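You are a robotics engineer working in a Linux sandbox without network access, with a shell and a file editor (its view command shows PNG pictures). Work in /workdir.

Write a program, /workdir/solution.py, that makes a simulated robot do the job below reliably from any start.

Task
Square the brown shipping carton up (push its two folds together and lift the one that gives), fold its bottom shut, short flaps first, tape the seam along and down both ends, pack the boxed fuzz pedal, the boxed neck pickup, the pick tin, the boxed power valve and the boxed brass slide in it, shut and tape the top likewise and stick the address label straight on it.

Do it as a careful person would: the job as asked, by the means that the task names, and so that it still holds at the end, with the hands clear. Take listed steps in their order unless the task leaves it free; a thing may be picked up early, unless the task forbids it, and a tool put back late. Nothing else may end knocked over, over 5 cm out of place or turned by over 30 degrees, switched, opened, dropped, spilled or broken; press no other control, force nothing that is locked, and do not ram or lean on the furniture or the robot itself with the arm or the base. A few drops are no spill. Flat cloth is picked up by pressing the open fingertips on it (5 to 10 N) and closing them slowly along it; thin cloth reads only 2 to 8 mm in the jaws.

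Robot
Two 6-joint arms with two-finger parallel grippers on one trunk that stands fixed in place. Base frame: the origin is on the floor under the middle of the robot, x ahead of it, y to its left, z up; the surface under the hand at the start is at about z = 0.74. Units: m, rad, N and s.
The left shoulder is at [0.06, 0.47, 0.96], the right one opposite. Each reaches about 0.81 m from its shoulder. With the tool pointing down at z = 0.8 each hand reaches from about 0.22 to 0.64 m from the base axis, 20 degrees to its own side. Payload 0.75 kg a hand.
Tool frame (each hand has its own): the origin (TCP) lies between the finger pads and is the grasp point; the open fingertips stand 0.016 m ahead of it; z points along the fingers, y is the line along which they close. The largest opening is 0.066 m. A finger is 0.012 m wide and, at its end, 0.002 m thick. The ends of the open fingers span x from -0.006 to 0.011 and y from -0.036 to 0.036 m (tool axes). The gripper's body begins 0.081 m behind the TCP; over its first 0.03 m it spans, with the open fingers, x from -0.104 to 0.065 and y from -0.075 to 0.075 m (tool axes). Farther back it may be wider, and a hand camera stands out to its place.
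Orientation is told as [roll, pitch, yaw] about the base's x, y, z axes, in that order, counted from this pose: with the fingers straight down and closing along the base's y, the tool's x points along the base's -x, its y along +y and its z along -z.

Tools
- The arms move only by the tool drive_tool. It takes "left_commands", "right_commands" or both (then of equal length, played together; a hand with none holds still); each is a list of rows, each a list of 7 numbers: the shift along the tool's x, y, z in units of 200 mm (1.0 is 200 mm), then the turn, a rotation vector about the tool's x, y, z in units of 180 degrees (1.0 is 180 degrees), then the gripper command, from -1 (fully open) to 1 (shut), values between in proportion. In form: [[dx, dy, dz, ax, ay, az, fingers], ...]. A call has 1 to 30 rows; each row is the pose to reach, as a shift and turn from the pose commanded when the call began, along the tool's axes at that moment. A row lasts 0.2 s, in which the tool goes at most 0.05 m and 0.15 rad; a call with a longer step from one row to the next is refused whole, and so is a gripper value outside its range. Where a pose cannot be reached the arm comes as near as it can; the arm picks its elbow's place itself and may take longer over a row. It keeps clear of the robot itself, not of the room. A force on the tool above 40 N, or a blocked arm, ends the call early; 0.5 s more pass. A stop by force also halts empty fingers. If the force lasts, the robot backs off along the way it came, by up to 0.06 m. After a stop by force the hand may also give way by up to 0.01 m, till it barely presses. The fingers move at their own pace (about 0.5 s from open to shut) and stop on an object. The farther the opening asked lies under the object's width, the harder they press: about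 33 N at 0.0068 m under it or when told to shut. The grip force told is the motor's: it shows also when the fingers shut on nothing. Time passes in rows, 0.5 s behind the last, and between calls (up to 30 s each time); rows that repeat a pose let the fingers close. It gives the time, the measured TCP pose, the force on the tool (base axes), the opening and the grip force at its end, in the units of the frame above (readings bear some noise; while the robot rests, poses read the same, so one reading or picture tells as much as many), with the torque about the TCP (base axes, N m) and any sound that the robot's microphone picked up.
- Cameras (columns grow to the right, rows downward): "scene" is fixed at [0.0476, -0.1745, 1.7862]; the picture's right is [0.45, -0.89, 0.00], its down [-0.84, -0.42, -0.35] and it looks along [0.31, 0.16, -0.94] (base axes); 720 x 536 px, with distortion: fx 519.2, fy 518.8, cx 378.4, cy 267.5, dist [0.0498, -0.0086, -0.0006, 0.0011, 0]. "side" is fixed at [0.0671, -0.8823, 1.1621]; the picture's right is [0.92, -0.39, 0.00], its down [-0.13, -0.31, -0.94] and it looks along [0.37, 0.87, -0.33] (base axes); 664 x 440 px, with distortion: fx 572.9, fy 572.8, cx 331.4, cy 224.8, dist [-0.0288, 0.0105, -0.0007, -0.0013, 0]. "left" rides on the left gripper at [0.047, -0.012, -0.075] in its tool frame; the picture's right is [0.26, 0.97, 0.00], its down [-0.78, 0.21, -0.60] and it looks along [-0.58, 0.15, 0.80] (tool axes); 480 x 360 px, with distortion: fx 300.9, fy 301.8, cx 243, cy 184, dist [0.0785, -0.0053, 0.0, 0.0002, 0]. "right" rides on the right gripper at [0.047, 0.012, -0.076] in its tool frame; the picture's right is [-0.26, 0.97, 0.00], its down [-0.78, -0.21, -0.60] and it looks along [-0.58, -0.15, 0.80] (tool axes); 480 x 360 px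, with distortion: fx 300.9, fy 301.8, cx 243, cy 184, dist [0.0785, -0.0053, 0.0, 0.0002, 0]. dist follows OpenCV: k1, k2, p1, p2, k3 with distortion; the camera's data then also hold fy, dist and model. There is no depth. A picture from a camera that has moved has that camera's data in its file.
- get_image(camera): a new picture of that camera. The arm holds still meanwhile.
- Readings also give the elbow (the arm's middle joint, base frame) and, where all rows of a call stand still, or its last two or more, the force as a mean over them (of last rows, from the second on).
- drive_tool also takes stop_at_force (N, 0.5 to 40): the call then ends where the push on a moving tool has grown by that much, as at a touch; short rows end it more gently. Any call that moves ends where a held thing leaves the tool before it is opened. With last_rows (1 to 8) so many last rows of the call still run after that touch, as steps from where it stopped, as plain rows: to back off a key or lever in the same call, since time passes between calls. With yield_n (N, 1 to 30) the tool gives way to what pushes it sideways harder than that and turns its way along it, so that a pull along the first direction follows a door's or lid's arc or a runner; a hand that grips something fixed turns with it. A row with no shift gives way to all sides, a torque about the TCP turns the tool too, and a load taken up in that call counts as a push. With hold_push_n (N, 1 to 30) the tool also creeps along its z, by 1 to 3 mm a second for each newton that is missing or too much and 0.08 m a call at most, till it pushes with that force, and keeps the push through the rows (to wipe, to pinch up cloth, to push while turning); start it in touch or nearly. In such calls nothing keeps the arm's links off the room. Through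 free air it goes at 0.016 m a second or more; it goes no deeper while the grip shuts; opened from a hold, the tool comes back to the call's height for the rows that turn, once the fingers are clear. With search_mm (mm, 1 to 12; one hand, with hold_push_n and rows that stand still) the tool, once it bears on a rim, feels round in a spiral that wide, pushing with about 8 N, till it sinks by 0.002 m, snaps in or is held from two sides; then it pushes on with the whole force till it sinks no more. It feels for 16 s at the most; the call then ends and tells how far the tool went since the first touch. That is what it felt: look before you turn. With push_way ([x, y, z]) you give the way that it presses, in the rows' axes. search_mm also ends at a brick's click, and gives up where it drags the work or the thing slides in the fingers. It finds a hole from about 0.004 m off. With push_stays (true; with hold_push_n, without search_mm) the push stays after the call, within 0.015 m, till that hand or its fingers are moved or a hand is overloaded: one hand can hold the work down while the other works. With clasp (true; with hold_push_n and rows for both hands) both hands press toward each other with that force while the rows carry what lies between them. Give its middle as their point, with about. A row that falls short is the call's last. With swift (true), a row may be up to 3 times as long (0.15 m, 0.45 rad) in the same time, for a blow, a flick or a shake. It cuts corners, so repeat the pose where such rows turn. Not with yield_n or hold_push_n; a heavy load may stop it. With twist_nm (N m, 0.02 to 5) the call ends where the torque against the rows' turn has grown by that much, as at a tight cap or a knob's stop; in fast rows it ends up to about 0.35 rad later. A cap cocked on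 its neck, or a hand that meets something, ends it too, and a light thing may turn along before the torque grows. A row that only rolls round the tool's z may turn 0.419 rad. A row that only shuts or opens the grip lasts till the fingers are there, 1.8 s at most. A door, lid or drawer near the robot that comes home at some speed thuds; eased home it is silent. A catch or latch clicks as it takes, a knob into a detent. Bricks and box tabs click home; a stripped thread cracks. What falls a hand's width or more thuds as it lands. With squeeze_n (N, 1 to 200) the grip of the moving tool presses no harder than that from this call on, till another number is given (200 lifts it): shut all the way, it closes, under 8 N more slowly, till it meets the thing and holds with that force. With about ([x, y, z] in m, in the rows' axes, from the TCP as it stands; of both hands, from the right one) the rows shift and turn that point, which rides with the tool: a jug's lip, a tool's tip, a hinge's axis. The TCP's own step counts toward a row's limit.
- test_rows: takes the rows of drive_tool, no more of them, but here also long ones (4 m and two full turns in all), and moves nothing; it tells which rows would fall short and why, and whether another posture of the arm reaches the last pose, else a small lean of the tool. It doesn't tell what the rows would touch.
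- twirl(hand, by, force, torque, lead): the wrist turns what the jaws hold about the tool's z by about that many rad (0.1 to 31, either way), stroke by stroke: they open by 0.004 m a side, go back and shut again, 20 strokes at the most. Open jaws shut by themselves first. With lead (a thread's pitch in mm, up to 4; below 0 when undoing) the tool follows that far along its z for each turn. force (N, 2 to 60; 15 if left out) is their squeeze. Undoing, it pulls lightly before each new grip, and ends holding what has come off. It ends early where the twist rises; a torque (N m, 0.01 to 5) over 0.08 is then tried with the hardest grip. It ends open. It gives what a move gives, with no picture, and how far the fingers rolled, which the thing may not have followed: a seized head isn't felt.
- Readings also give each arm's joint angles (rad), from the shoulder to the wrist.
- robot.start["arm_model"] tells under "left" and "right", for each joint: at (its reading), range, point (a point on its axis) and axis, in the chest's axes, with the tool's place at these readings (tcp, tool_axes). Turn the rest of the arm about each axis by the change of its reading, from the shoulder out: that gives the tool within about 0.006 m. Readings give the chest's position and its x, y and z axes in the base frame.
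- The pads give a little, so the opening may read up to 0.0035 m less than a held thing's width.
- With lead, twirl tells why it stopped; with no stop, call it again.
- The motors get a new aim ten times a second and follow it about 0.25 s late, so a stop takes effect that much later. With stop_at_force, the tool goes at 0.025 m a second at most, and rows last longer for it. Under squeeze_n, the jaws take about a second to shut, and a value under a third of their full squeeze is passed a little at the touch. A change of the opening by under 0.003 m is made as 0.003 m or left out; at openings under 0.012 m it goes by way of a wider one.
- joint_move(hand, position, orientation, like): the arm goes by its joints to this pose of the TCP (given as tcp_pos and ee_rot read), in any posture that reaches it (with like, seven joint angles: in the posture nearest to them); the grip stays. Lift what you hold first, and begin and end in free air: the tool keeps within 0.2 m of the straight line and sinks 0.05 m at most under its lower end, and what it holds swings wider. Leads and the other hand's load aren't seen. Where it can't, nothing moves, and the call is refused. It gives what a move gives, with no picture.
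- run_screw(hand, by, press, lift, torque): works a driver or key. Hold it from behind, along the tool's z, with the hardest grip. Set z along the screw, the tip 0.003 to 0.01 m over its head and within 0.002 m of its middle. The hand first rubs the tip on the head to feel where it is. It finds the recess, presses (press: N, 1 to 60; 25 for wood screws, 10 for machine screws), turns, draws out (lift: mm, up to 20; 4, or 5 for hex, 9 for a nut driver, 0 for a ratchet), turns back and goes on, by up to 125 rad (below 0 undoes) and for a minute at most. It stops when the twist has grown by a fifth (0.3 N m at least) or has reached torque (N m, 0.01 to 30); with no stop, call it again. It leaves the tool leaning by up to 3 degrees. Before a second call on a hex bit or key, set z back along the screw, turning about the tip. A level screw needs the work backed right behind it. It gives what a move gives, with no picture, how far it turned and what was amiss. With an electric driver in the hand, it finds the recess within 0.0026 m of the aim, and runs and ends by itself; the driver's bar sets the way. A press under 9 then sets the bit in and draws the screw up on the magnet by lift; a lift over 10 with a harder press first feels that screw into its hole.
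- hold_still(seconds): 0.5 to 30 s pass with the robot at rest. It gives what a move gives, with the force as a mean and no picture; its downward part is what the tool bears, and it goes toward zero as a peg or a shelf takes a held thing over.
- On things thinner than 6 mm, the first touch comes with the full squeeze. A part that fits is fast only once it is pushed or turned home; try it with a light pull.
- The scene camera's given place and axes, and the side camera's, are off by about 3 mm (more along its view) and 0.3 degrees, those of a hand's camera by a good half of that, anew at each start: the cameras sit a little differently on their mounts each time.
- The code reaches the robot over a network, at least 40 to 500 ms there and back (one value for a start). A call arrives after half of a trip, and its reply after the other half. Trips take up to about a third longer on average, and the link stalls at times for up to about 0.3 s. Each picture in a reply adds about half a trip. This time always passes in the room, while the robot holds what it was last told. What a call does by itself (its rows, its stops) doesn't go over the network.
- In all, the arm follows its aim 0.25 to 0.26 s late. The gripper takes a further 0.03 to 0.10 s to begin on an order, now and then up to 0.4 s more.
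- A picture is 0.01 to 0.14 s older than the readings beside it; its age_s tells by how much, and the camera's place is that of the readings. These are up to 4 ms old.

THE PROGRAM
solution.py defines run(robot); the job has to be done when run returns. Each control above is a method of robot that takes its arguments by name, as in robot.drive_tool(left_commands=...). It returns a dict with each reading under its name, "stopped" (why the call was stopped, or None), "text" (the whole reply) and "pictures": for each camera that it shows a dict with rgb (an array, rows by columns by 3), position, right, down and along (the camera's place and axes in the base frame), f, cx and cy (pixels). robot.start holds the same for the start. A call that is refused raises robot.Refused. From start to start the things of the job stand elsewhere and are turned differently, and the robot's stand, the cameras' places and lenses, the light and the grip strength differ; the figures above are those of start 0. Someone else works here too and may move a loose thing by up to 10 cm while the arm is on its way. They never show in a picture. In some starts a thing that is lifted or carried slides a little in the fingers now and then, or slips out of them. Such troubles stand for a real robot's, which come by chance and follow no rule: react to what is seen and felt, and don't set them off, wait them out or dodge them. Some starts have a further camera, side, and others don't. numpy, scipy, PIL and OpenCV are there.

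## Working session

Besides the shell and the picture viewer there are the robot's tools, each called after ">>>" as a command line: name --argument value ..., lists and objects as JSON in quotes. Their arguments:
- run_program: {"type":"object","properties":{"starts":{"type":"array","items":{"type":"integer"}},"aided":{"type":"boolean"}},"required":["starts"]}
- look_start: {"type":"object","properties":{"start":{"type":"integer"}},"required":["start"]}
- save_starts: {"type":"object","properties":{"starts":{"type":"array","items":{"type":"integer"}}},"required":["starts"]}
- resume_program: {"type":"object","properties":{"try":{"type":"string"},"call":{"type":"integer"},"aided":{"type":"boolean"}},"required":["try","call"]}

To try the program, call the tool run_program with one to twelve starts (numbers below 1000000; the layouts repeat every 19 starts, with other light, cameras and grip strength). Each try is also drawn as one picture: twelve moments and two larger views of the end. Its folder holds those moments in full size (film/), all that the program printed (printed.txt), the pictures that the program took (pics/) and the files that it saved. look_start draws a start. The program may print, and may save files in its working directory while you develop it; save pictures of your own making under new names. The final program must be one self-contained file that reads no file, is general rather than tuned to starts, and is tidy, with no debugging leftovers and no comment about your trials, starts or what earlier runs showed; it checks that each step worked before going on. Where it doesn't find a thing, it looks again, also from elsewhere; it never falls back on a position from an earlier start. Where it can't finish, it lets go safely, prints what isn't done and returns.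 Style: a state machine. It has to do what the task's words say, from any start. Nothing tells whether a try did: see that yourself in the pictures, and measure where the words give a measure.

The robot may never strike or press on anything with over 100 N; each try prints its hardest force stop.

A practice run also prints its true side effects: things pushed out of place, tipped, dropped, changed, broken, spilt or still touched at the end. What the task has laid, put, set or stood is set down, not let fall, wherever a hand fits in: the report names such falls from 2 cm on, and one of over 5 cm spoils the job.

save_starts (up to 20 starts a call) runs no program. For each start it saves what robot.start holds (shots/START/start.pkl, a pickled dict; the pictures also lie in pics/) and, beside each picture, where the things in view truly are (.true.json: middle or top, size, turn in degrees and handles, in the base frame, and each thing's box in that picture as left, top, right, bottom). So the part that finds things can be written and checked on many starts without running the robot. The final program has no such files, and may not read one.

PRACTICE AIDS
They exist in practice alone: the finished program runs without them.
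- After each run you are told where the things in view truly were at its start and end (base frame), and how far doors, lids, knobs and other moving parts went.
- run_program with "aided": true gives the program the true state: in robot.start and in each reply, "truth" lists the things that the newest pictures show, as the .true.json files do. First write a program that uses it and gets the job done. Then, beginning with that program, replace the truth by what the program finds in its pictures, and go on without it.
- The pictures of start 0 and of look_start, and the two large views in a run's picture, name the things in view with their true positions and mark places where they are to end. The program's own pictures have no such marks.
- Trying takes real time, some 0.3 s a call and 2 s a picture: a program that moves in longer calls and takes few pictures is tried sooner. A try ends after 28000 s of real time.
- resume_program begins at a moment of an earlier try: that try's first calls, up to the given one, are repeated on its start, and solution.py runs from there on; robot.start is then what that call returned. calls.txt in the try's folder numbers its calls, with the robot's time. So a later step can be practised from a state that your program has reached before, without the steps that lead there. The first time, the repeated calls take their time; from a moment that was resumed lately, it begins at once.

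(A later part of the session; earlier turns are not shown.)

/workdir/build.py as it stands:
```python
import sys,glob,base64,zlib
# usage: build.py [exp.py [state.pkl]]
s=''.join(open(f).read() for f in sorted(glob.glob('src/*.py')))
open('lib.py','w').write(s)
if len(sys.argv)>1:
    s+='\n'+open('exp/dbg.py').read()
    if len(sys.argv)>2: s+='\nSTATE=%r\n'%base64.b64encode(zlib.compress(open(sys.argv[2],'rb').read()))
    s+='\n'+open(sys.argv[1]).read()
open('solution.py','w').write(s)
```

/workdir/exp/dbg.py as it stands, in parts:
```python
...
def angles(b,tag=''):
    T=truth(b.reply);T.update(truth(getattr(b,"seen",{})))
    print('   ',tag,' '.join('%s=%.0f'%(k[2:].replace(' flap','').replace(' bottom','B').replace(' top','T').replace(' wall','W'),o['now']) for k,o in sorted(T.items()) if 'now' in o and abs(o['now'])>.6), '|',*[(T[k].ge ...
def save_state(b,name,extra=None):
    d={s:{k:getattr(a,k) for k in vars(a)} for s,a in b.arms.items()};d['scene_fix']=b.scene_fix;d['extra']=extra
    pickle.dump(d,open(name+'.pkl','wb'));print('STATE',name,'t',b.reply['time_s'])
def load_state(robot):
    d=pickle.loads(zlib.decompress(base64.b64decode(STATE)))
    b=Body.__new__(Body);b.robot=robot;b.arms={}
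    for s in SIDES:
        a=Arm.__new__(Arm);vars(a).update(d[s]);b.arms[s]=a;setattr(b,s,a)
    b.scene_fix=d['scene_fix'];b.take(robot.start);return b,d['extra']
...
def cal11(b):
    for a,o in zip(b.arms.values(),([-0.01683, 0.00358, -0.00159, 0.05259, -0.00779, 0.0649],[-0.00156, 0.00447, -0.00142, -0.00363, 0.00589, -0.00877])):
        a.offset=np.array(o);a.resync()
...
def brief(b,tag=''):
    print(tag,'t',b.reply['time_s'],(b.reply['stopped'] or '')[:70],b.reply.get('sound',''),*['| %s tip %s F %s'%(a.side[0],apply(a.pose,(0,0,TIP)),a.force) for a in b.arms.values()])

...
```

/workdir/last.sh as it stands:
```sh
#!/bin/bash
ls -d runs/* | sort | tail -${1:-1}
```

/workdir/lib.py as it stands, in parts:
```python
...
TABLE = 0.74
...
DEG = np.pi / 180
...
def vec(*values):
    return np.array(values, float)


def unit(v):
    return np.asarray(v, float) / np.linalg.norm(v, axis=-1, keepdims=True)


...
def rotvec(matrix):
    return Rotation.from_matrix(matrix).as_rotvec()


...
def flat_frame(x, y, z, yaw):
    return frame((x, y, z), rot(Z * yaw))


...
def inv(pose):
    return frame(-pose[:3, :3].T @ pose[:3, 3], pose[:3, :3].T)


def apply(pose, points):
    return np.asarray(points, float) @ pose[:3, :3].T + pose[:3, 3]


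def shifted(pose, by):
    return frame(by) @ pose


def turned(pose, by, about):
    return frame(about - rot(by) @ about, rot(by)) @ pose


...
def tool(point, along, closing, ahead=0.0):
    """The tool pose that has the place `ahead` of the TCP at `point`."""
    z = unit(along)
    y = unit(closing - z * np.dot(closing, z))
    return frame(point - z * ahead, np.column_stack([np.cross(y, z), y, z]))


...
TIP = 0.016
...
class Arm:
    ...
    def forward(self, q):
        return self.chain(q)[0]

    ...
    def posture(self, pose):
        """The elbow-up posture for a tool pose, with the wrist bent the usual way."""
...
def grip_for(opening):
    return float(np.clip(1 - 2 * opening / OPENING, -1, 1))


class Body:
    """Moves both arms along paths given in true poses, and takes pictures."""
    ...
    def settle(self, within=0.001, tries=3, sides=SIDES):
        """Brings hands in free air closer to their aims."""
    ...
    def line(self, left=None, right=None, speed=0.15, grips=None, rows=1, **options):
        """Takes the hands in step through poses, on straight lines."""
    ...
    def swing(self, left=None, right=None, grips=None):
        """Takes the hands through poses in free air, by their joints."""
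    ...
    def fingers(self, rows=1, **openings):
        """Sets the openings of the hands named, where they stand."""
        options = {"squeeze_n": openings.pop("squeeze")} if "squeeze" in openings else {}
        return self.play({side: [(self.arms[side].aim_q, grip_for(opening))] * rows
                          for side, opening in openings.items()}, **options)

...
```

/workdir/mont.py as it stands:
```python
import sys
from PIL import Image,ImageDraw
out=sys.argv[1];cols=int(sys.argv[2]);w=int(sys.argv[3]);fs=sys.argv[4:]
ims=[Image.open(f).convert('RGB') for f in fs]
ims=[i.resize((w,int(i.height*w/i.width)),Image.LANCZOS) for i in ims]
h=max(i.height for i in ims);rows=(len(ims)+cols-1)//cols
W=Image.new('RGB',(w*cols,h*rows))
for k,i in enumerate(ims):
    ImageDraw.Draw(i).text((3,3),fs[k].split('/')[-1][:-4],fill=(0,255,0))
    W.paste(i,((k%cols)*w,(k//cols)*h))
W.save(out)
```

>>> run_program --starts '[11]' --aided true

```text
start 11: the program ran to its end; ended at 147 s after 84 calls; force stops 0; side effects: mo carton right is still touched; mo carton left is still touched; picture: runs/018_start11/film.png
truly, at the start (base frame, m): brown shipping carton middle [0.384, 0.023, 0.742], turned -85.0 degrees; boxed fuzz pedal middle [0.515, 0.307, 0.768], turned -88.0 degrees; brown shipping carton inside top [0.339, 0.019, 0.813], turned -85.0 degrees; boxed neck pickup middle [0.432, 0.312, 0.759], turned -93.0 degrees; pick tin middle [0.35, 0.322, 0.754], turned -85.0 degrees; boxed power valve middle [0.495, 0.209, 0.762], turned 1.0 degrees; boxed brass slide middle [0.365, 0.22, 0.759], turned -4.0 degrees; address label middle [0.362, -0.45, 0.815], turned -90.0 degrees; brown shipping carton back bottom flap middle [0.309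, -0.124, 0.751], turned to 0.0 degrees (shut 90.0, open 0.0); order tray middle [0.43, 0.272, 0.746], turned -90.0 degrees; brown shipping carton right bottom flap middle [0.316, -0.153, 0.744], turned to -0.0 degrees (shut 90.0, open 0.0); brown shipping carton front bottom flap middle [0.298, 0.016, 0.742], turned to 0.0 degrees (shut 90.0, open 0.0); brown shipping carton back wall middle [0.395, -0.117, 0.751], turned to 178.0 degrees (shut 90.0, open 0.0); brown shipping carton left bottom flap middle [0.299, 0.046, 0.748], turned to 0.0 degrees (shut 90.0, open 0.0); brown shipping carton left wall middle [0.381, 0.053, 0.748], turned to 2.0 degrees (shut 90.0, open 0.0); brown shipping carton left top flap middle [0.463, 0.06, 0.748], turned to 0.0 degrees (shut 90.0, open 0.0)
truly, at the end (base frame, m): brown shipping carton middle [0.391, -0.105, 0.746], turned -75.0 degrees; boxed fuzz pedal middle [0.515, 0.307, 0.768], turned -88.0 degrees; brown shipping carton inside top [0.349, -0.116, 0.819], turned -75.0 degrees; boxed neck pickup middle [0.432, 0.312, 0.759], turned -93.0 degrees; pick tin middle [0.35, 0.322, 0.754], turned -85.0 degrees; boxed power valve middle [0.495, 0.209, 0.762], turned 1.0 degrees; boxed brass slide middle [0.365, 0.22, 0.759], turned -4.0 degrees; address label middle [0.362, -0.45, 0.815], turned -90.0 degrees; brown shipping carton left wall middle [0.363, 0.004, 0.815], turned to 97.8 degrees (shut 90.0, open 0.0); brown shipping carton right wall middle [0.416, -0.193, 0.819], turned to 97.8 degrees (shut 90.0, open 0.0); brown shipping carton left top flap middle [0.443, 0.025, 0.813], turned to 0.0 degrees (shut 90.0, open 0.0); brown shipping carton right bottom flap middle [0.337, -0.215, 0.82], turned to -0.1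 degrees (shut 90.0, open 0.0); brown shipping carton back wall middle [0.389, -0.084, 0.888], turned to 82.2 degrees (shut 90.0, open 0.0); brown shipping carton left bottom flap middle [0.284, -0.018, 0.817], turned to 0.0 degrees (shut 90.0, open 0.0); brown shipping carton right top flap middle [0.496, -0.171, 0.816], turned to 1.2 degrees (shut 90.0, open 0.0); brown shipping carton back bottom flap middle [0.305, -0.107, 0.89], turned to 0.1 degrees (shut 90.0, open 0.0)
truly, parts that move: brown shipping carton back bottom flap turns from 90 (shut) to 0 (open) degrees: 0 at the start, 0 to 0.1 on the way, 0.1 at the end; brown shipping carton right bottom flap turns from 90 (shut) to 0 (open) degrees: -0 at the start, -0.1 to -0 on the way, -0.1 at the end; brown shipping carton front bottom flap turns from 90 (shut) to 0 (open) degrees: 0 at the start, 0 to 0.6 on the way, 0.5 at the end; brown shipping carton back wall turns from 90 (shut) to 0 (open) degrees: 178 at the start, 80.2 to 178 on the way, 82.2 at the end; brown shipping carton left bottom flap turns from 90 (shut) to 0 (open) degrees: 0 at the start, 0 to 0 on the way, 0 at the end; brown shipping carton left wall turns from 90 (shut) to 0 (open) degrees: 2 at the start, 2 to 99.8 on the way, 97.8 at the end; brown shipping carton left top flap turns from 90 (shut) to 0 (open) degrees: 0 at the start, 0 to 0 on the way, 0 at the end; brown shipping carton back top flap turns from 90 (shut) to 0 (open) degrees: 0 at the start, 0 to 0.1 on the way, 0.1 at the end
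], -85.0, 0)
(11, 16) t 17.5   | l tip [0.377 0.121 0.741] F [-6.6 19.5  3.6] | r tip [ 0.404 -0.217  0.765] F [  4.8 -12.5  -3.4]
     backW=170 leftW=10 | ([0.384, 0.023, 0.742], -85.0, 0)
(16, 13) t 19.0   | l tip [0.377 0.119 0.741] F [-3.6 14.2  3.5] | r tip [ 0.405 -0.216  0.776] F [  3.1 -11.1  -2.8]
     backW=166 leftW=14 | ([0.385, 0.021, 0.742], -85.0, 0)
(23, 10) t 20.5   | l tip [0.379 0.114 0.741] F [-3.6 13.5  3.7] | r tip [ 0.405 -0.215  0.794] F [ 1.3 -8.4 -2.1]
     backW=158 leftW=22 | ([0.387, 0.016, 0.742], -86.0, 0)
(32, 8) t 22.0   | l tip [0.378 0.105 0.741] F [-3.7 11.1  3.1] | r tip [ 0.404 -0.214  0.814] F [ 0.8 -7.8 -1.2]
     backW=149 leftW=31 rightW=31 | ([0.385, 0.006, 0.742], -85.0, 0)
(96, 4) t 29.4   | l tip [0.4   0.005 0.74 ] F [-5.5 14.4 16.1] | r tip [ 0.402 -0.188  0.882] F [-3.  -2.7  5.7]
     backW=85 leftW=95 rightW=95 | ([0.4, -0.095, 0.743], -90.0, 1)
    ('released', 0) backW=134 leftW=46 rightW=46 | ([0.394, -0.084, 0.742], -86.0, 0)
    later backW=134 leftW=46 rightW=46 | ([0.394, -0.084, 0.742], -86.0, 0)
(96, 4) t 44.2   | l tip [ 0.387 -0.005  0.741] F [-7.  11.1 12.2] | r tip [ 0.4   -0.191  0.875] F [-3.7 -3.8  1.2]
     backW=84 leftW=96 rightT=1 rightW=96 | ([0.399, -0.104, 0.751], -86.0, 3)
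    ('released', 0) backW=117 leftW=63 rightW=63 | ([0.395, -0.092, 0.769], -87.0, 15)
    later backW=118 leftW=62 rightT=1 rightW=62 | ([0.396, -0.09, 0.77], -87.0, 15)
(96, 4) t 59.0   | l tip [ 0.385 -0.007  0.742] F [-4.6  8.3 11.3] | r tip [ 0.398 -0.186  0.876] F [-3.8 -2.5  0.7]
     backW=133 leftW=47 rightW=47 | ([0.403, -0.104, 0.748], -81.0, 3)
    ('released', 3) backW=133 leftW=47 rightW=47 | ([0.404, -0.095, 0.744], -78.0, 1)
    later backW=133 leftW=47 rightW=47 | ([0.404, -0.094, 0.744], -79.0, 1)
(96, 4) t 77.9   | l tip [ 0.387 -0.005  0.742] F [-6.3  8.3  9.4] | r tip [ 0.399 -0.19   0.875] F [-3.4 -4.3  0.4]
     backW=81 leftW=99 rightW=99 | ([0.404, -0.103, 0.748], -79.0, 3)
    ('released', 10) backW=109 leftW=71 rightW=71 | ([0.399, -0.092, 0.762], -81.0, 10)
    later backW=109 leftW=71 rightT=1 rightW=71 | ([0.4, -0.092, 0.762], -81.0, 10)
(96, 4) t 103.1   | l tip [ 0.384 -0.009  0.744] F [-4.4  6.2  6.1] | r tip [ 0.398 -0.187  0.876] F [-4.4 -2.8 -0.2]
     backW=123 leftW=57 rightW=57 | ([0.391, -0.111, 0.742], -76.0, 0)
    ('released', 30) backW=122 leftW=58 rightW=58 | ([0.392, -0.113, 0.742], -76.0, 0)
    later backW=122 leftW=58 rightW=58 | ([0.392, -0.113, 0.742], -76.0, 0)
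```

```bash
cd /workdir; head -22 $(./last.sh)/printed.txt | cut -c1-200
```

```text
table t 6.3   | l tip [0.376 0.135 0.739] F [-6.   7.2  8.8] | r tip [ 0.407 -0.229  0.739] F [-7.6 -7.6 12.4]
touch t 11.8   | l tip [0.375 0.124 0.741] F [-3.8  3.5  3. ] | r tip [ 0.406 -0.217  0.746] F [-3.7 -3.5  1.6]
(7, 16) t 16.0   | l tip [0.377 0.122 0.741] F [-4.8 16.8  2. ] | r tip [ 0.406 -0.216  0.756] F [  5.2 -12.6  -3.5]
     backW=174 leftW=6 | ([0.384, 0.024, 0.742], -85.0, 0)
(11, 16) t 17.5   | l tip [0.377 0.121 0.741] F [-6.6 19.5  3.6] | r tip [ 0.404 -0.217  0.765] F [  4.8 -12.5  -3.4]
     backW=170 leftW=10 | ([0.384, 0.023, 0.742], -85.0, 0)
(16, 13) t 19.0   | l tip [0.377 0.119 0.741] F [-3.6 14.2  3.5] | r tip [ 0.405 -0.216  0.776] F [  3.1 -11.1  -2.8]
     backW=166 leftW=14 | ([0.385, 0.021, 0.742], -85.0, 0)
(23, 10) t 20.5   | l tip [0.379 0.114 0.741] F [-3.6 13.5  3.7] | r tip [ 0.405 -0.215  0.794] F [ 1.3 -8.4 -2.1]
     backW=158 leftW=22 | ([0.387, 0.016, 0.742], -86.0, 0)
(32, 8) t 22.0   | l tip [0.378 0.105 0.741] F [-3.7 11.1  3.1] | r tip [ 0.404 -0.214  0.814] F [ 0.8 -7.8 -1.2]
     backW=149 leftW=31 rightW=31 | ([0.385, 0.006, 0.742], -85.0, 0)
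(96, 4) t 29.4   | l tip [0.4   0.005 0.74 ] F [-5.5 14.4 16.1] | r tip [ 0.402 -0.188  0.882] F [-3.  -2.7  5.7]
     backW=85 leftW=95 rightW=95 | ([0.4, -0.095, 0.743], -90.0, 1)
    ('released', 0) backW=134 leftW=46 rightW=46 | ([0.394, -0.084, 0.742], -86.0, 0)
    later backW=134 leftW=46 rightW=46 | ([0.394, -0.084, 0.742], -86.0, 0)
(96, 4) t 44.2   | l tip [ 0.387 -0.005  0.741] F [-7.  11.1 12.2] | r tip [ 0.4   -0.191  0.875] F [-3.7 -3.8  1.2]
     backW=84 leftW=96 rightT=1 rightW=96 | ([0.399, -0.104, 0.751], -86.0, 3)
    ('released', 0) backW=117 leftW=63 rightW=63 | ([0.395, -0.092, 0.769], -87.0, 15)
    later backW=118 leftW=62 rightT=1 rightW=62 | ([0.396, -0.09, 0.77], -87.0, 15)
(96, 4) t 59.0   | l tip [ 0.385 -0.007  0.742] F [-4.6  8.3 11.3] | r tip [ 0.398 -0.186  0.876] F [-3.8 -2.5  0.7]
     backW=133 leftW=47 rightW=47 | ([0.403, -0.104, 0.748], -81.0, 3)
```

```bash
cd /workdir
cat > exp/s1.py <<'EOF'

def tip(a): return apply(a.pose,Z*TIP)
def run(robot):
    b=Body(robot);cal11(b)
    C=flat_frame(.384,.023,TABLE,-85*DEG);u,v=C[:3,0],C[:3,1]
    def H(uu,zz,lean,g=0):
        P=tool(apply(C,(uu,0,zz)),-Z*np.cos(lean*DEG)+u*np.sin(lean*DEG),-u,TIP)
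        return shifted(P,P[:3,1]*g/2)
    def look(t=''): brief(b,t);b.look('side');angles(b)
    b.swing(H(-.112,.12,25),H(.25,.12,-15),grips=dict(left=1,right=1))
    b.line(H(-.112,.06,25),H(.25,.06,-15),speed=.1,free=True)
    b.line(H(-.112,.01,25),H(.25,.01,-15),speed=.1,free=True)
    b.line(H(-.112,-.003,25),H(.25,-.003,-15),speed=.03);brief(b,'table')
    zl,zr=(tip(a)[2]-TABLE for a in b.arms.values())
    zl+=.0012;zr+=.0078;g=.026
    b.line(H(-.112,zl+.004,25),H(.25,zr+.012,-15),speed=.05,free=True)
    b.line(H(-.108,zl+.003,25),H(.247,zr+.008,-15,g),speed=.05,free=True,grips=dict(right=grip_for(g)))
    b.line(H(-.107,zl,25),H(.246,zr,-15,g),speed=.02,free=True)
    b.settle(.0007);g=b.right.opening
    b.line(H(-.100,zl,25),H(.236,zr,-15,g),speed=.02);brief(b,'touch')
    ul=apply(inv(C),tip(b.left))[0];ur=apply(inv(C),apply(b.right.pose,(0,-g/2,TIP)))[0];print(ul,ur,g)
    def go(th,F,rl=-15,down=0):
        t=th*DEG;sh=.12*(1-np.cos(t));lean=np.interp(th,(50,88),(25,44))
        d=unit(vec(.2+.14*np.cos(t),.14*np.sin(t)))*F
        return b.line(H(ul+sh,zl,lean),H(ur+sh-.14*(1-np.cos(t)),zr+.14*np.sin(t)-.005,rl,g),speed=.08,rows=3,pushes=dict(left=u*d[0]-Z*1,right=-u*d[0]-Z*(d[1]+down)))
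    for th,F in((2,8),(4,15),(7,17),(11,17),(16,14),(23,11),(32,8),(45,6),(60,5),(75,4),(90,4)):
        if go(th,F): return look('stop')
        if th in(11,90): look(th)
    top=H(ur-.02,zr+.139,4,g)
    b.line(right=top,rows=5,pushes=dict(right=-Z*7-u*1));look('press')
    b.line(left=shifted(b.left.aim,-u*.02+Z*.03),free=True);look('left off')
    save_state(b,'s1',dict(C=C))
    b.look('scene');angles(b)
EOF
python3 build.py exp/s1.py
```

```text
(no output)
```

>>> run_program --starts '[11]' --aided true

```text
start 11: the program ran to its end; ended at 29 s after 29 calls; force stops 0; side effects: mo carton back is still touched; picture: runs/019_start11/film.png
truly, at the start (base frame, m): brown shipping carton middle [0.384, 0.023, 0.742], turned -85.0 degrees; boxed fuzz pedal middle [0.515, 0.307, 0.768], turned -88.0 degrees; brown shipping carton inside top [0.339, 0.019, 0.813], turned -85.0 degrees; boxed neck pickup middle [0.432, 0.312, 0.759], turned -93.0 degrees; pick tin middle [0.35, 0.322, 0.754], turned -85.0 degrees; boxed power valve middle [0.495, 0.209, 0.762], turned 1.0 degrees; boxed brass slide middle [0.365, 0.22, 0.759], turned -4.0 degrees; address label middle [0.362, -0.45, 0.815], turned -90.0 degrees; brown shipping carton back bottom flap middle [0.309, -0.124, 0.751], turned to 0.0 degrees (shut 90.0, open 0.0); order tray middle [0.43, 0.272, 0.746], turned -90.0 degrees; brown shipping carton right bottom flap middle [0.316, -0.153, 0.744], turned to -0.0 degrees (shut 90.0, open 0.0); brown shipping carton front bottom flap middle [0.298, 0.016, 0.742], turned to 0.0 degrees (shut 90.0, open 0.0); brown shipping carton back wall middle [0.395, -0.117, 0.751], turned to 178.0 degrees (shut 90.0, open 0.0);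 brown shipping carton left bottom flap middle [0.299, 0.046, 0.748], turned to 0.0 degrees (shut 90.0, open 0.0); brown shipping carton left wall middle [0.381, 0.053, 0.748], turned to 2.0 degrees (shut 90.0, open 0.0); brown shipping carton left top flap middle [0.463, 0.06, 0.748], turned to 0.0 degrees (shut 90.0, open 0.0)
truly, at the end (base frame, m): brown shipping carton middle [0.397, -0.088, 0.742], turned -89.0 degrees; boxed fuzz pedal middle [0.515, 0.307, 0.768], turned -88.0 degrees; brown shipping carton inside top [0.353, -0.089, 0.813], turned -89.0 degrees; boxed neck pickup middle [0.432, 0.312, 0.759], turned -93.0 degrees; pick tin middle [0.35, 0.322, 0.754], turned -85.0 degrees; boxed power valve middle [0.495, 0.209, 0.762], turned 1.0 degrees; boxed brass slide middle [0.365, 0.22, 0.759], turned -4.0 degrees; address label middle [0.362, -0.45, 0.815], turned -90.0 degrees; brown shipping carton left wall middle [0.396, 0.011, 0.814], turned to 87.7 degrees (shut 90.0, open 0.0); brown shipping carton left bottom flap middle [0.314, 0.01, 0.814], turned to 0.0 degrees (shut 90.0, open 0.0); brown shipping carton back wall middle [0.397, -0.094, 0.885], turned to 92.3 degrees (shut 90.0, open 0.0); brown shipping carton right wall middle [0.399, -0.193, 0.814], turned to 87.7 degrees (shut 90.0, open 0.0); brown shipping carton left top flap middle [0.478, 0.012, 0.814], turned to 0.0 degrees (shut 90.0, open 0.0); brown shipping carton back top flap middle [0.484, -0.092, 0.885], turned to 0.0 degrees (shut 90.0, open 0.0); brown shipping carton right top flap middle [0.481, -0.192, 0.813], turned to -0.0 degrees (shut 90.0, open 0.0); brown shipping carton back bottom flap middle [0.311, -0.095, 0.885], turned to 0.0 degrees (shut 90.0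, open 0.0)
truly, parts that move: brown shipping carton back bottom flap turns from 90 (shut) to 0 (open) degrees: 0 at the start, 0 to 0 on the way, 0 at the end; brown shipping carton right bottom flap turns from 90 (shut) to 0 (open) degrees: -0 at the start, -0 to -0 on the way, -0 at the end; brown shipping carton front bottom flap turns from 90 (shut) to 0 (open) degrees: 0 at the start, 0 to 0 on the way, 0 at the end; brown shipping carton back wall turns from 90 (shut) to 0 (open) degrees: 178 at the start, 91.5 to 178 on the way, 92.3 at the end; brown shipping carton left bottom flap turns from 90 (shut) to 0 (open) degrees: 0 at the start, 0 to 0 on the way, 0 at the end; brown shipping carton left wall turns from 90 (shut) to 0 (open) degrees: 2 at the start, 2 to 88.5 on the way, 87.7 at the end; brown shipping carton left top flap turns from 90 (shut) to 0 (open) degrees: 0 at the start, 0 to 0 on the way, 0 at the end; brown shipping carton back top flap turns from 90 (shut) to 0 (open) degrees: 0 at the start, 0 to 0 on the way, 0 at the end
table t 5.9   | l tip [0.375 0.134 0.739] F [-2.7  2.5  2.2] | r tip [ 0.406 -0.226  0.739] F [-3.7 -3.9  7.3]
touch t 12.8   | l tip [0.375 0.124 0.739] F [-3.9  3.5  1.5] | r tip [ 0.405 -0.202  0.751] F [-3.6 -3.8  1.5]
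-0.10131883329870167 0.23894190411446448 0.0259
11 t 17.5   | l tip [0.374 0.121 0.74 ] F [-4.3 18.8  1.1] | r tip [ 0.402 -0.201  0.77 ] F [  0.3 -15.8  -2.7]
     backW=170 leftW=10 | ([0.382, 0.023, 0.743], -85.0, 1)
90 t 25.9   | l tip [0.397 0.015 0.738] F [-5.2 14.3 10.2] | r tip [ 0.4   -0.182  0.885] F [-0.4 -2.6 -0.7]
     backW=92 leftW=88 rightW=88 | ([0.398, -0.086, 0.743], -89.0, 1)
press t 27.6   | l tip [0.397 0.012 0.738] F [-2.6 10.3  5.7] | r tip [ 0.4   -0.182  0.887] F [-4.6 -4.4 10.9]
     backW=92 leftW=88 rightW=88 | ([0.397, -0.088, 0.743], -89.0, 1)
left off t 28.7   | l tip [0.385 0.026 0.767] F [ 2.  -2.5 -3.5] | r tip [ 0.4   -0.182  0.887] F [-5.5 -5.3 12. ]
     backW=92 leftW=88 rightW=88 | ([0.397, -0.088, 0.742], -89.0, 0)
STATE s1 t 28.7
     backW=92 leftW=88 rightW=88 | ([0.397, -0.088, 0.742], -89.0, 0)
```

```bash
cd /workdir; cp runs/019_start11/s1.pkl .; tail -4 runs/019_start11/calls.txt | cut -c1-150; cat >> exp/dbg.py <<'EOF'
def tip(a): return apply(a.pose,Z*TIP)
def peek(b,t='',cam='side'): brief(b,t);b.look(cam);angles(b)
EOF
cat > exp/s2.py <<'EOF'

def run(robot):
    b,e=load_state(robot)
    C=flat_frame(.397,-.088,TABLE,-89*DEG);u,v=C[:3,0],C[:3,1]
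    al=-Z*np.cos(55*DEG)+v*np.sin(55*DEG)
    def G(s,back=0): return tool(apply(C,(s*.102,-.098,.05))-al*back,al,-u)
    b.line(left=[shifted(b.left.aim,-u*.03+Z*.08)],free=True)
    b.swing(left=G(-1,.07),grips=dict(left=-.6))
    b.line(left=G(-1),speed=.08,free=True);peek(b,'at flap')
    b.fingers(left=0,squeeze=20);peek(b,'gripped')
    b.line(right=[shifted(b.right.pose,Z*.03),shifted(b.right.pose,Z*.06+u*.03)],free=True);peek(b,'right off')
    b.swing(right=[shifted(G(1,.09),Z*.06),G(1,.07)],grips=dict(right=-1))
    b.line(right=G(1),speed=.08,free=True)
    b.fingers(right=0,squeeze=20);peek(b,'both')
    g0=apply(C,(0,-.098,.05));g1=vec(.36,-.02,0);L=[];R=[]
    for gam in np.linspace(0,90,7)*DEG:
        p=g0+(g1-g0)*gam/(90*DEG);p[2]=TABLE+.219*np.sin(gam)+.05*np.cos(gam)+.015
        for s,l in((-1,L),(1,R)): l.append(shifted(turned(G(s),-u*gam,g0),p-g0))
    b.line(L,R,speed=.12);peek(b,'turned')
    b.line(shifted(L[-1],-Z*.015),shifted(R[-1],-Z*.015),speed=.04,pushes=dict(left=-Z*2,right=-Z*5));peek(b,'down')
    save_state(b,'s2');peek(b,'','scene')
EOF
python3 build.py exp/s2.py s1.pkl
```

```text
26 27.7 s get_image
27 28.7 s drive_tool
28 28.8 s get_image
29 28.9 s get_image
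```

>>> resume_program --try "019_start11" --call 29 --aided true

```text
start 11: the program crashed; ended at 44 s after 12 calls; force stops 0; side effects: none; picture: runs/020_start11/film.png
truly, at the start (base frame, m): brown shipping carton middle [0.384, 0.023, 0.742], turned -85.0 degrees; boxed fuzz pedal middle [0.515, 0.307, 0.768], turned -88.0 degrees; brown shipping carton inside top [0.339, 0.019, 0.813], turned -85.0 degrees; boxed neck pickup middle [0.432, 0.312, 0.759], turned -93.0 degrees; pick tin middle [0.35, 0.322, 0.754], turned -85.0 degrees; boxed power valve middle [0.495, 0.209, 0.762], turned 1.0 degrees; boxed brass slide middle [0.365, 0.22, 0.759], turned -4.0 degrees; address label middle [0.362, -0.45, 0.815], turned -90.0 degrees; brown shipping carton back bottom flap middle [0.309, -0.124, 0.751], turned to 0.0 degrees (shut 90.0, open 0.0); order tray middle [0.43, 0.272, 0.746], turned -90.0 degrees; brown shipping carton right bottom flap middle [0.316, -0.153, 0.744], turned to -0.0 degrees (shut 90.0, open 0.0); brown shipping carton front bottom flap middle [0.298, 0.016, 0.742], turned to 0.0 degrees (shut 90.0, open 0.0); brown shipping carton back wall middle [0.395, -0.117, 0.751], turned to 178.0 degrees (shut 90.0, open 0.0); brown shipping carton left bottom flap middle [0.299, 0.046, 0.748], turned to 0.0 degrees (shut 90.0, open 0.0); brown shipping carton left wall middle [0.381, 0.053, 0.748], turned to 2.0 degrees (shut 90.0, open 0.0); brown shipping carton left top flap middle [0.463, 0.06, 0.748], turned to 0.0 degrees (shut 90.0, open 0.0)
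truly, at the end (base frame, m): brown shipping carton middle [0.382, -0.05, 0.742], turned -82.0 degrees; boxed fuzz pedal middle [0.515, 0.307, 0.768], turned -88.0 degrees; brown shipping carton inside top [0.338, -0.056, 0.813], turned -82.0 degrees; boxed neck pickup middle [0.432, 0.312, 0.759], turned -93.0 degrees; pick tin middle [0.35, 0.322, 0.754], turned -85.0 degrees; boxed power valve middle [0.495, 0.209, 0.762], turned 1.0 degrees; boxed brass slide middle [0.365, 0.22, 0.759], turned -4.0 degrees; address label middle [0.362, -0.45, 0.815], turned -90.0 degrees; brown shipping carton back bottom flap middle [0.311, -0.167, 0.838], turned to 0.0 degrees (shut 90.0, open 0.0); brown shipping carton right bottom flap middle [0.322, -0.214, 0.788], turned to -0.0 degrees (shut 90.0, open 0.0); brown shipping carton left bottom flap middle [0.294, -0.014, 0.791], turned to 0.9 degrees (shut 90.0, open 0.0); brown shipping carton front bottom flap middle [0.297, -0.062, 0.742], turned to 1.1 degrees (shut 90.0, open 0.0); brown shipping carton left wall middle [0.375, -0.002, 0.791], turned to 41.0 degrees (shut 90.0, open 0.0); brown shipping carton back wall middle [0.397, -0.155, 0.838], turned to 139.0 degrees (shut 90.0, open 0.0); brown shipping carton right wall middle [0.404, -0.203, 0.788], turned to 41.0 degrees (shut 90.0, open 0.0); brown shipping carton left top flap middle [0.457, 0.009, 0.791], turned to 0.0 degrees (shut 90.0, open 0.0)
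truly, parts that move: brown shipping carton back bottom flap turns from 90 (shut) to 0 (open) degrees: 0 at the start, 0 to 0 on the way, 0 at the end; brown shipping carton right bottom flap turns from 90 (shut) to 0 (open) degrees: -0 at the start, -0 to -0 on the way, -0 at the end; brown shipping carton front bottom flap turns from 90 (shut) to 0 (open) degrees: 0 at the start, 0 to 1.1 on the way, 1.1 at the end; brown shipping carton back wall turns from 90 (shut) to 0 (open) degrees: 178 at the start, 91.5 to 178 on the way, 139 at the end; brown shipping carton left bottom flap turns from 90 (shut) to 0 (open) degrees: 0 at the start, 0 to 0.9 on the way, 0.9 at the end; brown shipping carton left wall turns from 90 (shut) to 0 (open) degrees: 2 at the start, 2 to 88.5 on the way, 41 at the end; brown shipping carton left top flap turns from 90 (shut) to 0 (open) degrees: 0 at the start, 0 to 0 on the way, 0 at the end; brown shipping carton back top flap turns from 90 (shut) to 0 (open) degrees: 0 at the start, 0 to 0 on the way, 0 at the end
at flap t 34.1   | l tip [0.247 0.077 0.762] F [-0.7  0.8  1.3] | r tip [ 0.4   -0.182  0.88 ] F [ 1.3 -0.3  2.6]
     backW=139 frontB=1 leftB=1 leftW=41 rightW=41 | ([0.382, -0.05, 0.742], -82.0, 0)
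gripped t 36.4   | l tip [0.248 0.078 0.762] F [-0.2 -1.2  1.6] | r tip [ 0.4   -0.182  0.879] F [ 0.8 -1.   0.8]
     backW=139 frontB=1 leftB=1 leftW=41 rightW=41 | ([0.382, -0.05, 0.742], -82.0, 0)
right off t 37.7   | l tip [0.248 0.078 0.762] F [-0.2 -0.5  0.7] | r tip [ 0.404 -0.212  0.938] F [3.9 3.2 0. ]
     backW=139 frontB=1 leftB=1 leftW=41 rightW=41 | ([0.382, -0.05, 0.742], -82.0, 0)
both t 44.2   | l tip [0.247 0.078 0.761] F [ 0.  -1.1  1.7] | r tip [ 0.257 -0.194  0.832] F [-0.1 -0.6  1.4]
     backW=139 frontB=1 leftB=1 leftW=41 rightW=41 | ([0.382, -0.05, 0.742], -82.0, 0)
Traceback (most recent call last):
  File "solution.py", line 568, in run
    b.line(L,R,speed=.12);peek(b,'turned')
    ~~~~~~^^^^^^^^^^^^^^^
  File "solution.py", line 305, in line
    raise Trouble(f"the {side} hand cannot reach along its way")
<run_path>.Trouble: the left hand cannot reach along its way
```

```bash
cd /workdir; r=$(./last.sh); cat $r/calls.txt | tail -22 | cut -c1-200; ls $r/pics $r/film | tr '\n' ' '; python3 mont.py v/a.png 3 440 $r/film/*0[7-9]*.png $r/film/*1[0-1]*.png $(ls $r/pics/*_side.png | tail -4 | head -1)
```

```text
20 22.4 s drive_tool
21 23.6 s drive_tool
22 24.8 s drive_tool
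23 25.9 s drive_tool
24 26.0 s get_image
25 27.6 s drive_tool
26 27.7 s get_image
27 28.7 s drive_tool
28 28.8 s get_image
29 28.9 s get_image
30 30.1 s drive_tool
31 33.3 s drive_tool
32 34.1 s drive_tool
33 34.2 s get_image
34 36.4 s drive_tool
35 36.5 s get_image
36 37.7 s drive_tool
37 37.8 s get_image
38 40.8 s drive_tool
39 41.6 s drive_tool
40 44.2 s drive_tool
41 44.2 s get_image
runs/020_start11/film: 00_0s.png 01_6s.png 02_12s.png 03_12s.png 04_18s.png 05_24s.png 06_29s.png 07_29s.png 08_34s.png 09_34s.png 10_41s.png 11_44s.png  runs/020_start11/pics: 035_scene.json 035_scene.png 040_side.json 040_side.png 042_side.json 042_side.png 044_side.json 044_side.png 049_side.json 049_side.png 
```

View /workdir/v/a.png

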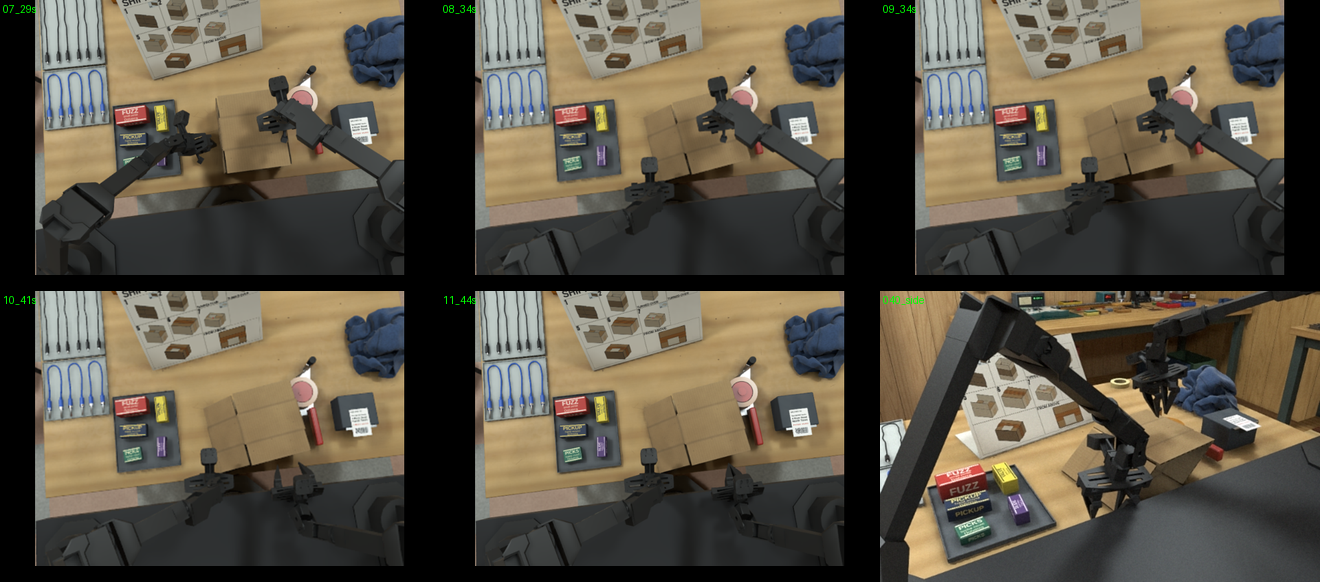

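```bash
cd /workdir; cat >> exp/dbg.py <<'EOF'
_take=Body.take
def _t(self,reply):
    _take(self,reply)
    for k,v in reply.items():
        if not k.startswith(('left_','right_','chest','time_s','text','truth','pictures','stops so far','left joints','right joints')) and k!='stopped' and v: print('  !',reply.get('time_s'),k,':',str(v)[:260])
    return reply
Body.take=_t
def probe(b,side,pose,via=()):
    a=b.arms[side];rows=[]
    for P in (*via,pose):
        q=a.posture(P)
        if q is None: return 'no ik'
        s=inv(a.command)@a.forward(q-a.offset);rows.append([*map(float,s[:3,3]/.2),*map(float,rotvec(s[:3,:3])/np.pi),a.grip])
    return b.robot.test_rows(**{side+'_commands':rows})['text']
EOF
cat > exp/p.py <<'EOF'

def run(robot):
    b=Body(robot)
    b.swing(tool(vec(.4,.15,.95),vec(.8,0,-.6),Y),tool(vec(.4,-.3,.95),vec(.8,0,-.6),Y))
    for lean in(45,55,65):
      al=-Z*np.cos(lean*DEG)+X*np.sin(lean*DEG)
      for x in(.33,.29,.25,.21):
        for z in(.79,.83):
            print(lean,x,z,probe(b,'left',tool(vec(x,.02,z),al,Y))[:330].replace('\n',' '))
EOF
python3 build.py exp/p.py
```

```text
(no output)
```

>>> run_program --starts '[11]' --aided true

```text
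start 11: the program ran to its end; ended at 5 s after 25 calls; force stops 0; side effects: none; picture: runs/021_start11/film.png
truly, at the start (base frame, m): brown shipping carton middle [0.384, 0.023, 0.742], turned -85.0 degrees; boxed fuzz pedal middle [0.515, 0.307, 0.768], turned -88.0 degrees; brown shipping carton inside top [0.339, 0.019, 0.813], turned -85.0 degrees; boxed neck pickup middle [0.432, 0.312, 0.759], turned -93.0 degrees; pick tin middle [0.35, 0.322, 0.754], turned -85.0 degrees; boxed power valve middle [0.495, 0.209, 0.762], turned 1.0 degrees; boxed brass slide middle [0.365, 0.22, 0.759], turned -4.0 degrees; address label middle [0.362, -0.45, 0.815], turned -90.0 degrees; brown shipping carton back bottom flap middle [0.309, -0.124, 0.751], turned to 0.0 degrees (shut 90.0, open 0.0); order tray middle [0.43, 0.272, 0.746], turned -90.0 degrees; brown shipping carton right bottom flap middle [0.316, -0.153, 0.744], turned to -0.0 degrees (shut 90.0, open 0.0); brown shipping carton front bottom flap middle [0.298, 0.016, 0.742], turned to 0.0 degrees (shut 90.0, open 0.0); brown shipping carton back wall middle [0.395, -0.117, 0.751], turned to 178.0 degrees (shut 90.0, open 0.0); brown shipping carton left bottom flap middle [0.299, 0.046, 0.748], turned to 0.0 degrees (shut 90.0, open 0.0); brown shipping carton left wall middle [0.381, 0.053, 0.748], turned to 2.0 degrees (shut 90.0, open 0.0); brown shipping carton left top flap middle [0.463, 0.06, 0.748], turned to 0.0 degrees (shut 90.0, open 0.0)
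truly, at the end (base frame, m): brown shipping carton middle [0.384, 0.023, 0.742], turned -85.0 degrees; boxed fuzz pedal middle [0.515, 0.307, 0.768], turned -88.0 degrees; brown shipping carton inside top [0.339, 0.019, 0.813], turned -85.0 degrees; boxed neck pickup middle [0.432, 0.312, 0.759], turned -93.0 degrees; pick tin middle [0.35, 0.322, 0.754], turned -85.0 degrees; boxed power valve middle [0.495, 0.209, 0.762], turned 1.0 degrees; boxed brass slide middle [0.365, 0.22, 0.759], turned -4.0 degrees; address label middle [0.362, -0.45, 0.815], turned -90.0 degrees; red tape gun middle [0.457, -0.294, 0.769], turned 3.0 degrees; brown shipping carton left wall middle [0.381, 0.053, 0.748], turned to 2.0 degrees (shut 90.0, open 0.0); brown shipping carton left top flap middle [0.463, 0.06, 0.748], turned to 0.0 degrees (shut 90.0, open 0.0); label feeder middle [0.4, -0.45, 0.777], turned -90.0 degrees; order tray middle [0.43, 0.272, 0.746], turned -90.0 degrees; brown shipping carton left bottom flap middle [0.299, 0.046, 0.748], turned to 0.0 degrees (shut 90.0, open 0.0); brown shipping carton front top flap middle [0.47, 0.03, 0.742], turned to 0.0 degrees (shut 90.0, open 0.0); brown shipping carton right bottom flap middle [0.316, -0.153, 0.744], turned to -0.0 degrees (shut 90.0, open 0.0)
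truly, parts that move: brown shipping carton back bottom flap turns from 90 (shut) to 0 (open) degrees: 0 at the start, 0 to 0 on the way, 0 at the end; brown shipping carton right bottom flap turns from 90 (shut) to 0 (open) degrees: -0 at the start, -0 to -0 on the way, -0 at the end; brown shipping carton front bottom flap turns from 90 (shut) to 0 (open) degrees: 0 at the start, 0 to 0 on the way, 0 at the end; brown shipping carton back wall turns from 90 (shut) to 0 (open) degrees: 178 at the start, 178 to 178 on the way, 178 at the end; brown shipping carton left bottom flap turns from 90 (shut) to 0 (open) degrees: 0 at the start, 0 to 0 on the way, 0 at the end; brown shipping carton left wall turns from 90 (shut) to 0 (open) degrees: 2 at the start, 2 to 2 on the way, 2 at the end; brown shipping carton left top flap turns from 90 (shut) to 0 (open) degrees: 0 at the start, 0 to 0 on the way, 0 at the end; brown shipping carton front top flap turns from 90 (shut) to 0 (open) degrees: 0 at the start, 0 to 0 on the way, 0 at the end
rad; no clear posture reaches the last pose from here)
45 0.21 0.83 every row is in reach
55 0.33 0.79 every row is in reach
55 0.33 0.83 every row is in reach
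55 0.29 0.79 every row is in reach
55 0.29 0.83 every row is in reach
55 0.25 0.79 left hand would fall short: row 1 (row 1: the arm would meet the robot's body; short by 0.051 m and 0.0 rad; no clear posture reaches the last pose from here; it does with the tool turned by [0.0, 0.524, -0.017] rad about the base axes)
55 0.25 0.83 left hand would fall short: row 1 (row 1: the arm would meet the robot's body; short by 0.008 m and 0.0 rad; no clear posture reaches the last pose from here; it does with the tool turned by [-0.105, 0.175, -0.157] rad about the base axes)
55 0.21 0.79 left hand would fall short: row 1 (row 1: the arm would meet the robot's body; short by 0.078 m and 0.0 rad; no clear posture reaches the last pose from here)
55 0.21 0.83 left hand would fall short: row 1 (row 1: the arm would meet the robot's body; short by 0.012 m and 0.0 rad; no clear posture reaches the last pose from here; it does with the tool turned by [-0.105, 0.175, -0.157] rad about the base axes)
65 0.33 0.79 left hand would fall short: row 1 (row 1: the arm would meet the robot's body; short by 0.009 m and 0.017 rad; another posture of the arm reaches the last pose)
65 0.33 0.83 every row is in reach
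65 0.29 0.79 left hand would fall short: row 1 (row 1: the arm would meet the robot's body; short by 0.02 m and 0.017 rad; no clear posture reaches the last pose from here; it does with the tool turned by [-0.07, 0.175, -0.175] rad about the base axes)
65 0.29 0.83 every row is in reach
65 0.25 0.79 left hand would fall short: row 1 (row 1: the arm would meet the robot's body; short by 0.053 m and 0.035 rad; no clear posture reaches the last pose from here)
65 0.25 0.83 left hand would fall short: row 1 (row 1: the arm would meet the robot's body; short by 0.038 m and 0.035 rad; no clear posture reaches the last pose from here; it does with the tool turned by [0.0, 0.262, 0.0] rad about the base axes)
65 0.21 0.79 left hand would fall short: row 1 (row 1: the arm would meet the robot's body; short by 0.097 m and 0.07 rad; no clear posture reaches the last pose from here)
65 0.21 0.83 left hand would fall short: row 1 (row 1: the arm would meet the robot's body; short by 0.045 m and 0.035 rad; no clear posture reaches the last pose from here; it does with the tool turned by [0.0, 0.262, 0.0] rad about the base axes)
```

```bash
cd /workdir; head -12 $(./last.sh)/printed.txt | cut -c1-330
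```

```text
45 0.33 0.79 every row is in reach
45 0.33 0.83 every row is in reach
45 0.29 0.79 every row is in reach
45 0.29 0.83 every row is in reach
45 0.25 0.79 left hand would fall short: row 1 (row 1: the arm would meet the robot's body; short by 0.046 m and 0.017 rad; no clear posture reaches the last pose from here; it does with the tool turned by [-0.262, 0.367, -0.279] rad about the base axes)
45 0.25 0.83 every row is in reach
45 0.21 0.79 left hand would fall short: row 1 (row 1: the arm would meet the robot's body; short by 0.057 m and 0.017 rad; no clear posture reaches the last pose from here)
45 0.21 0.83 every row is in reach
55 0.33 0.79 every row is in reach
55 0.33 0.83 every row is in reach
55 0.29 0.79 every row is in reach
55 0.29 0.83 every row is in reach
```

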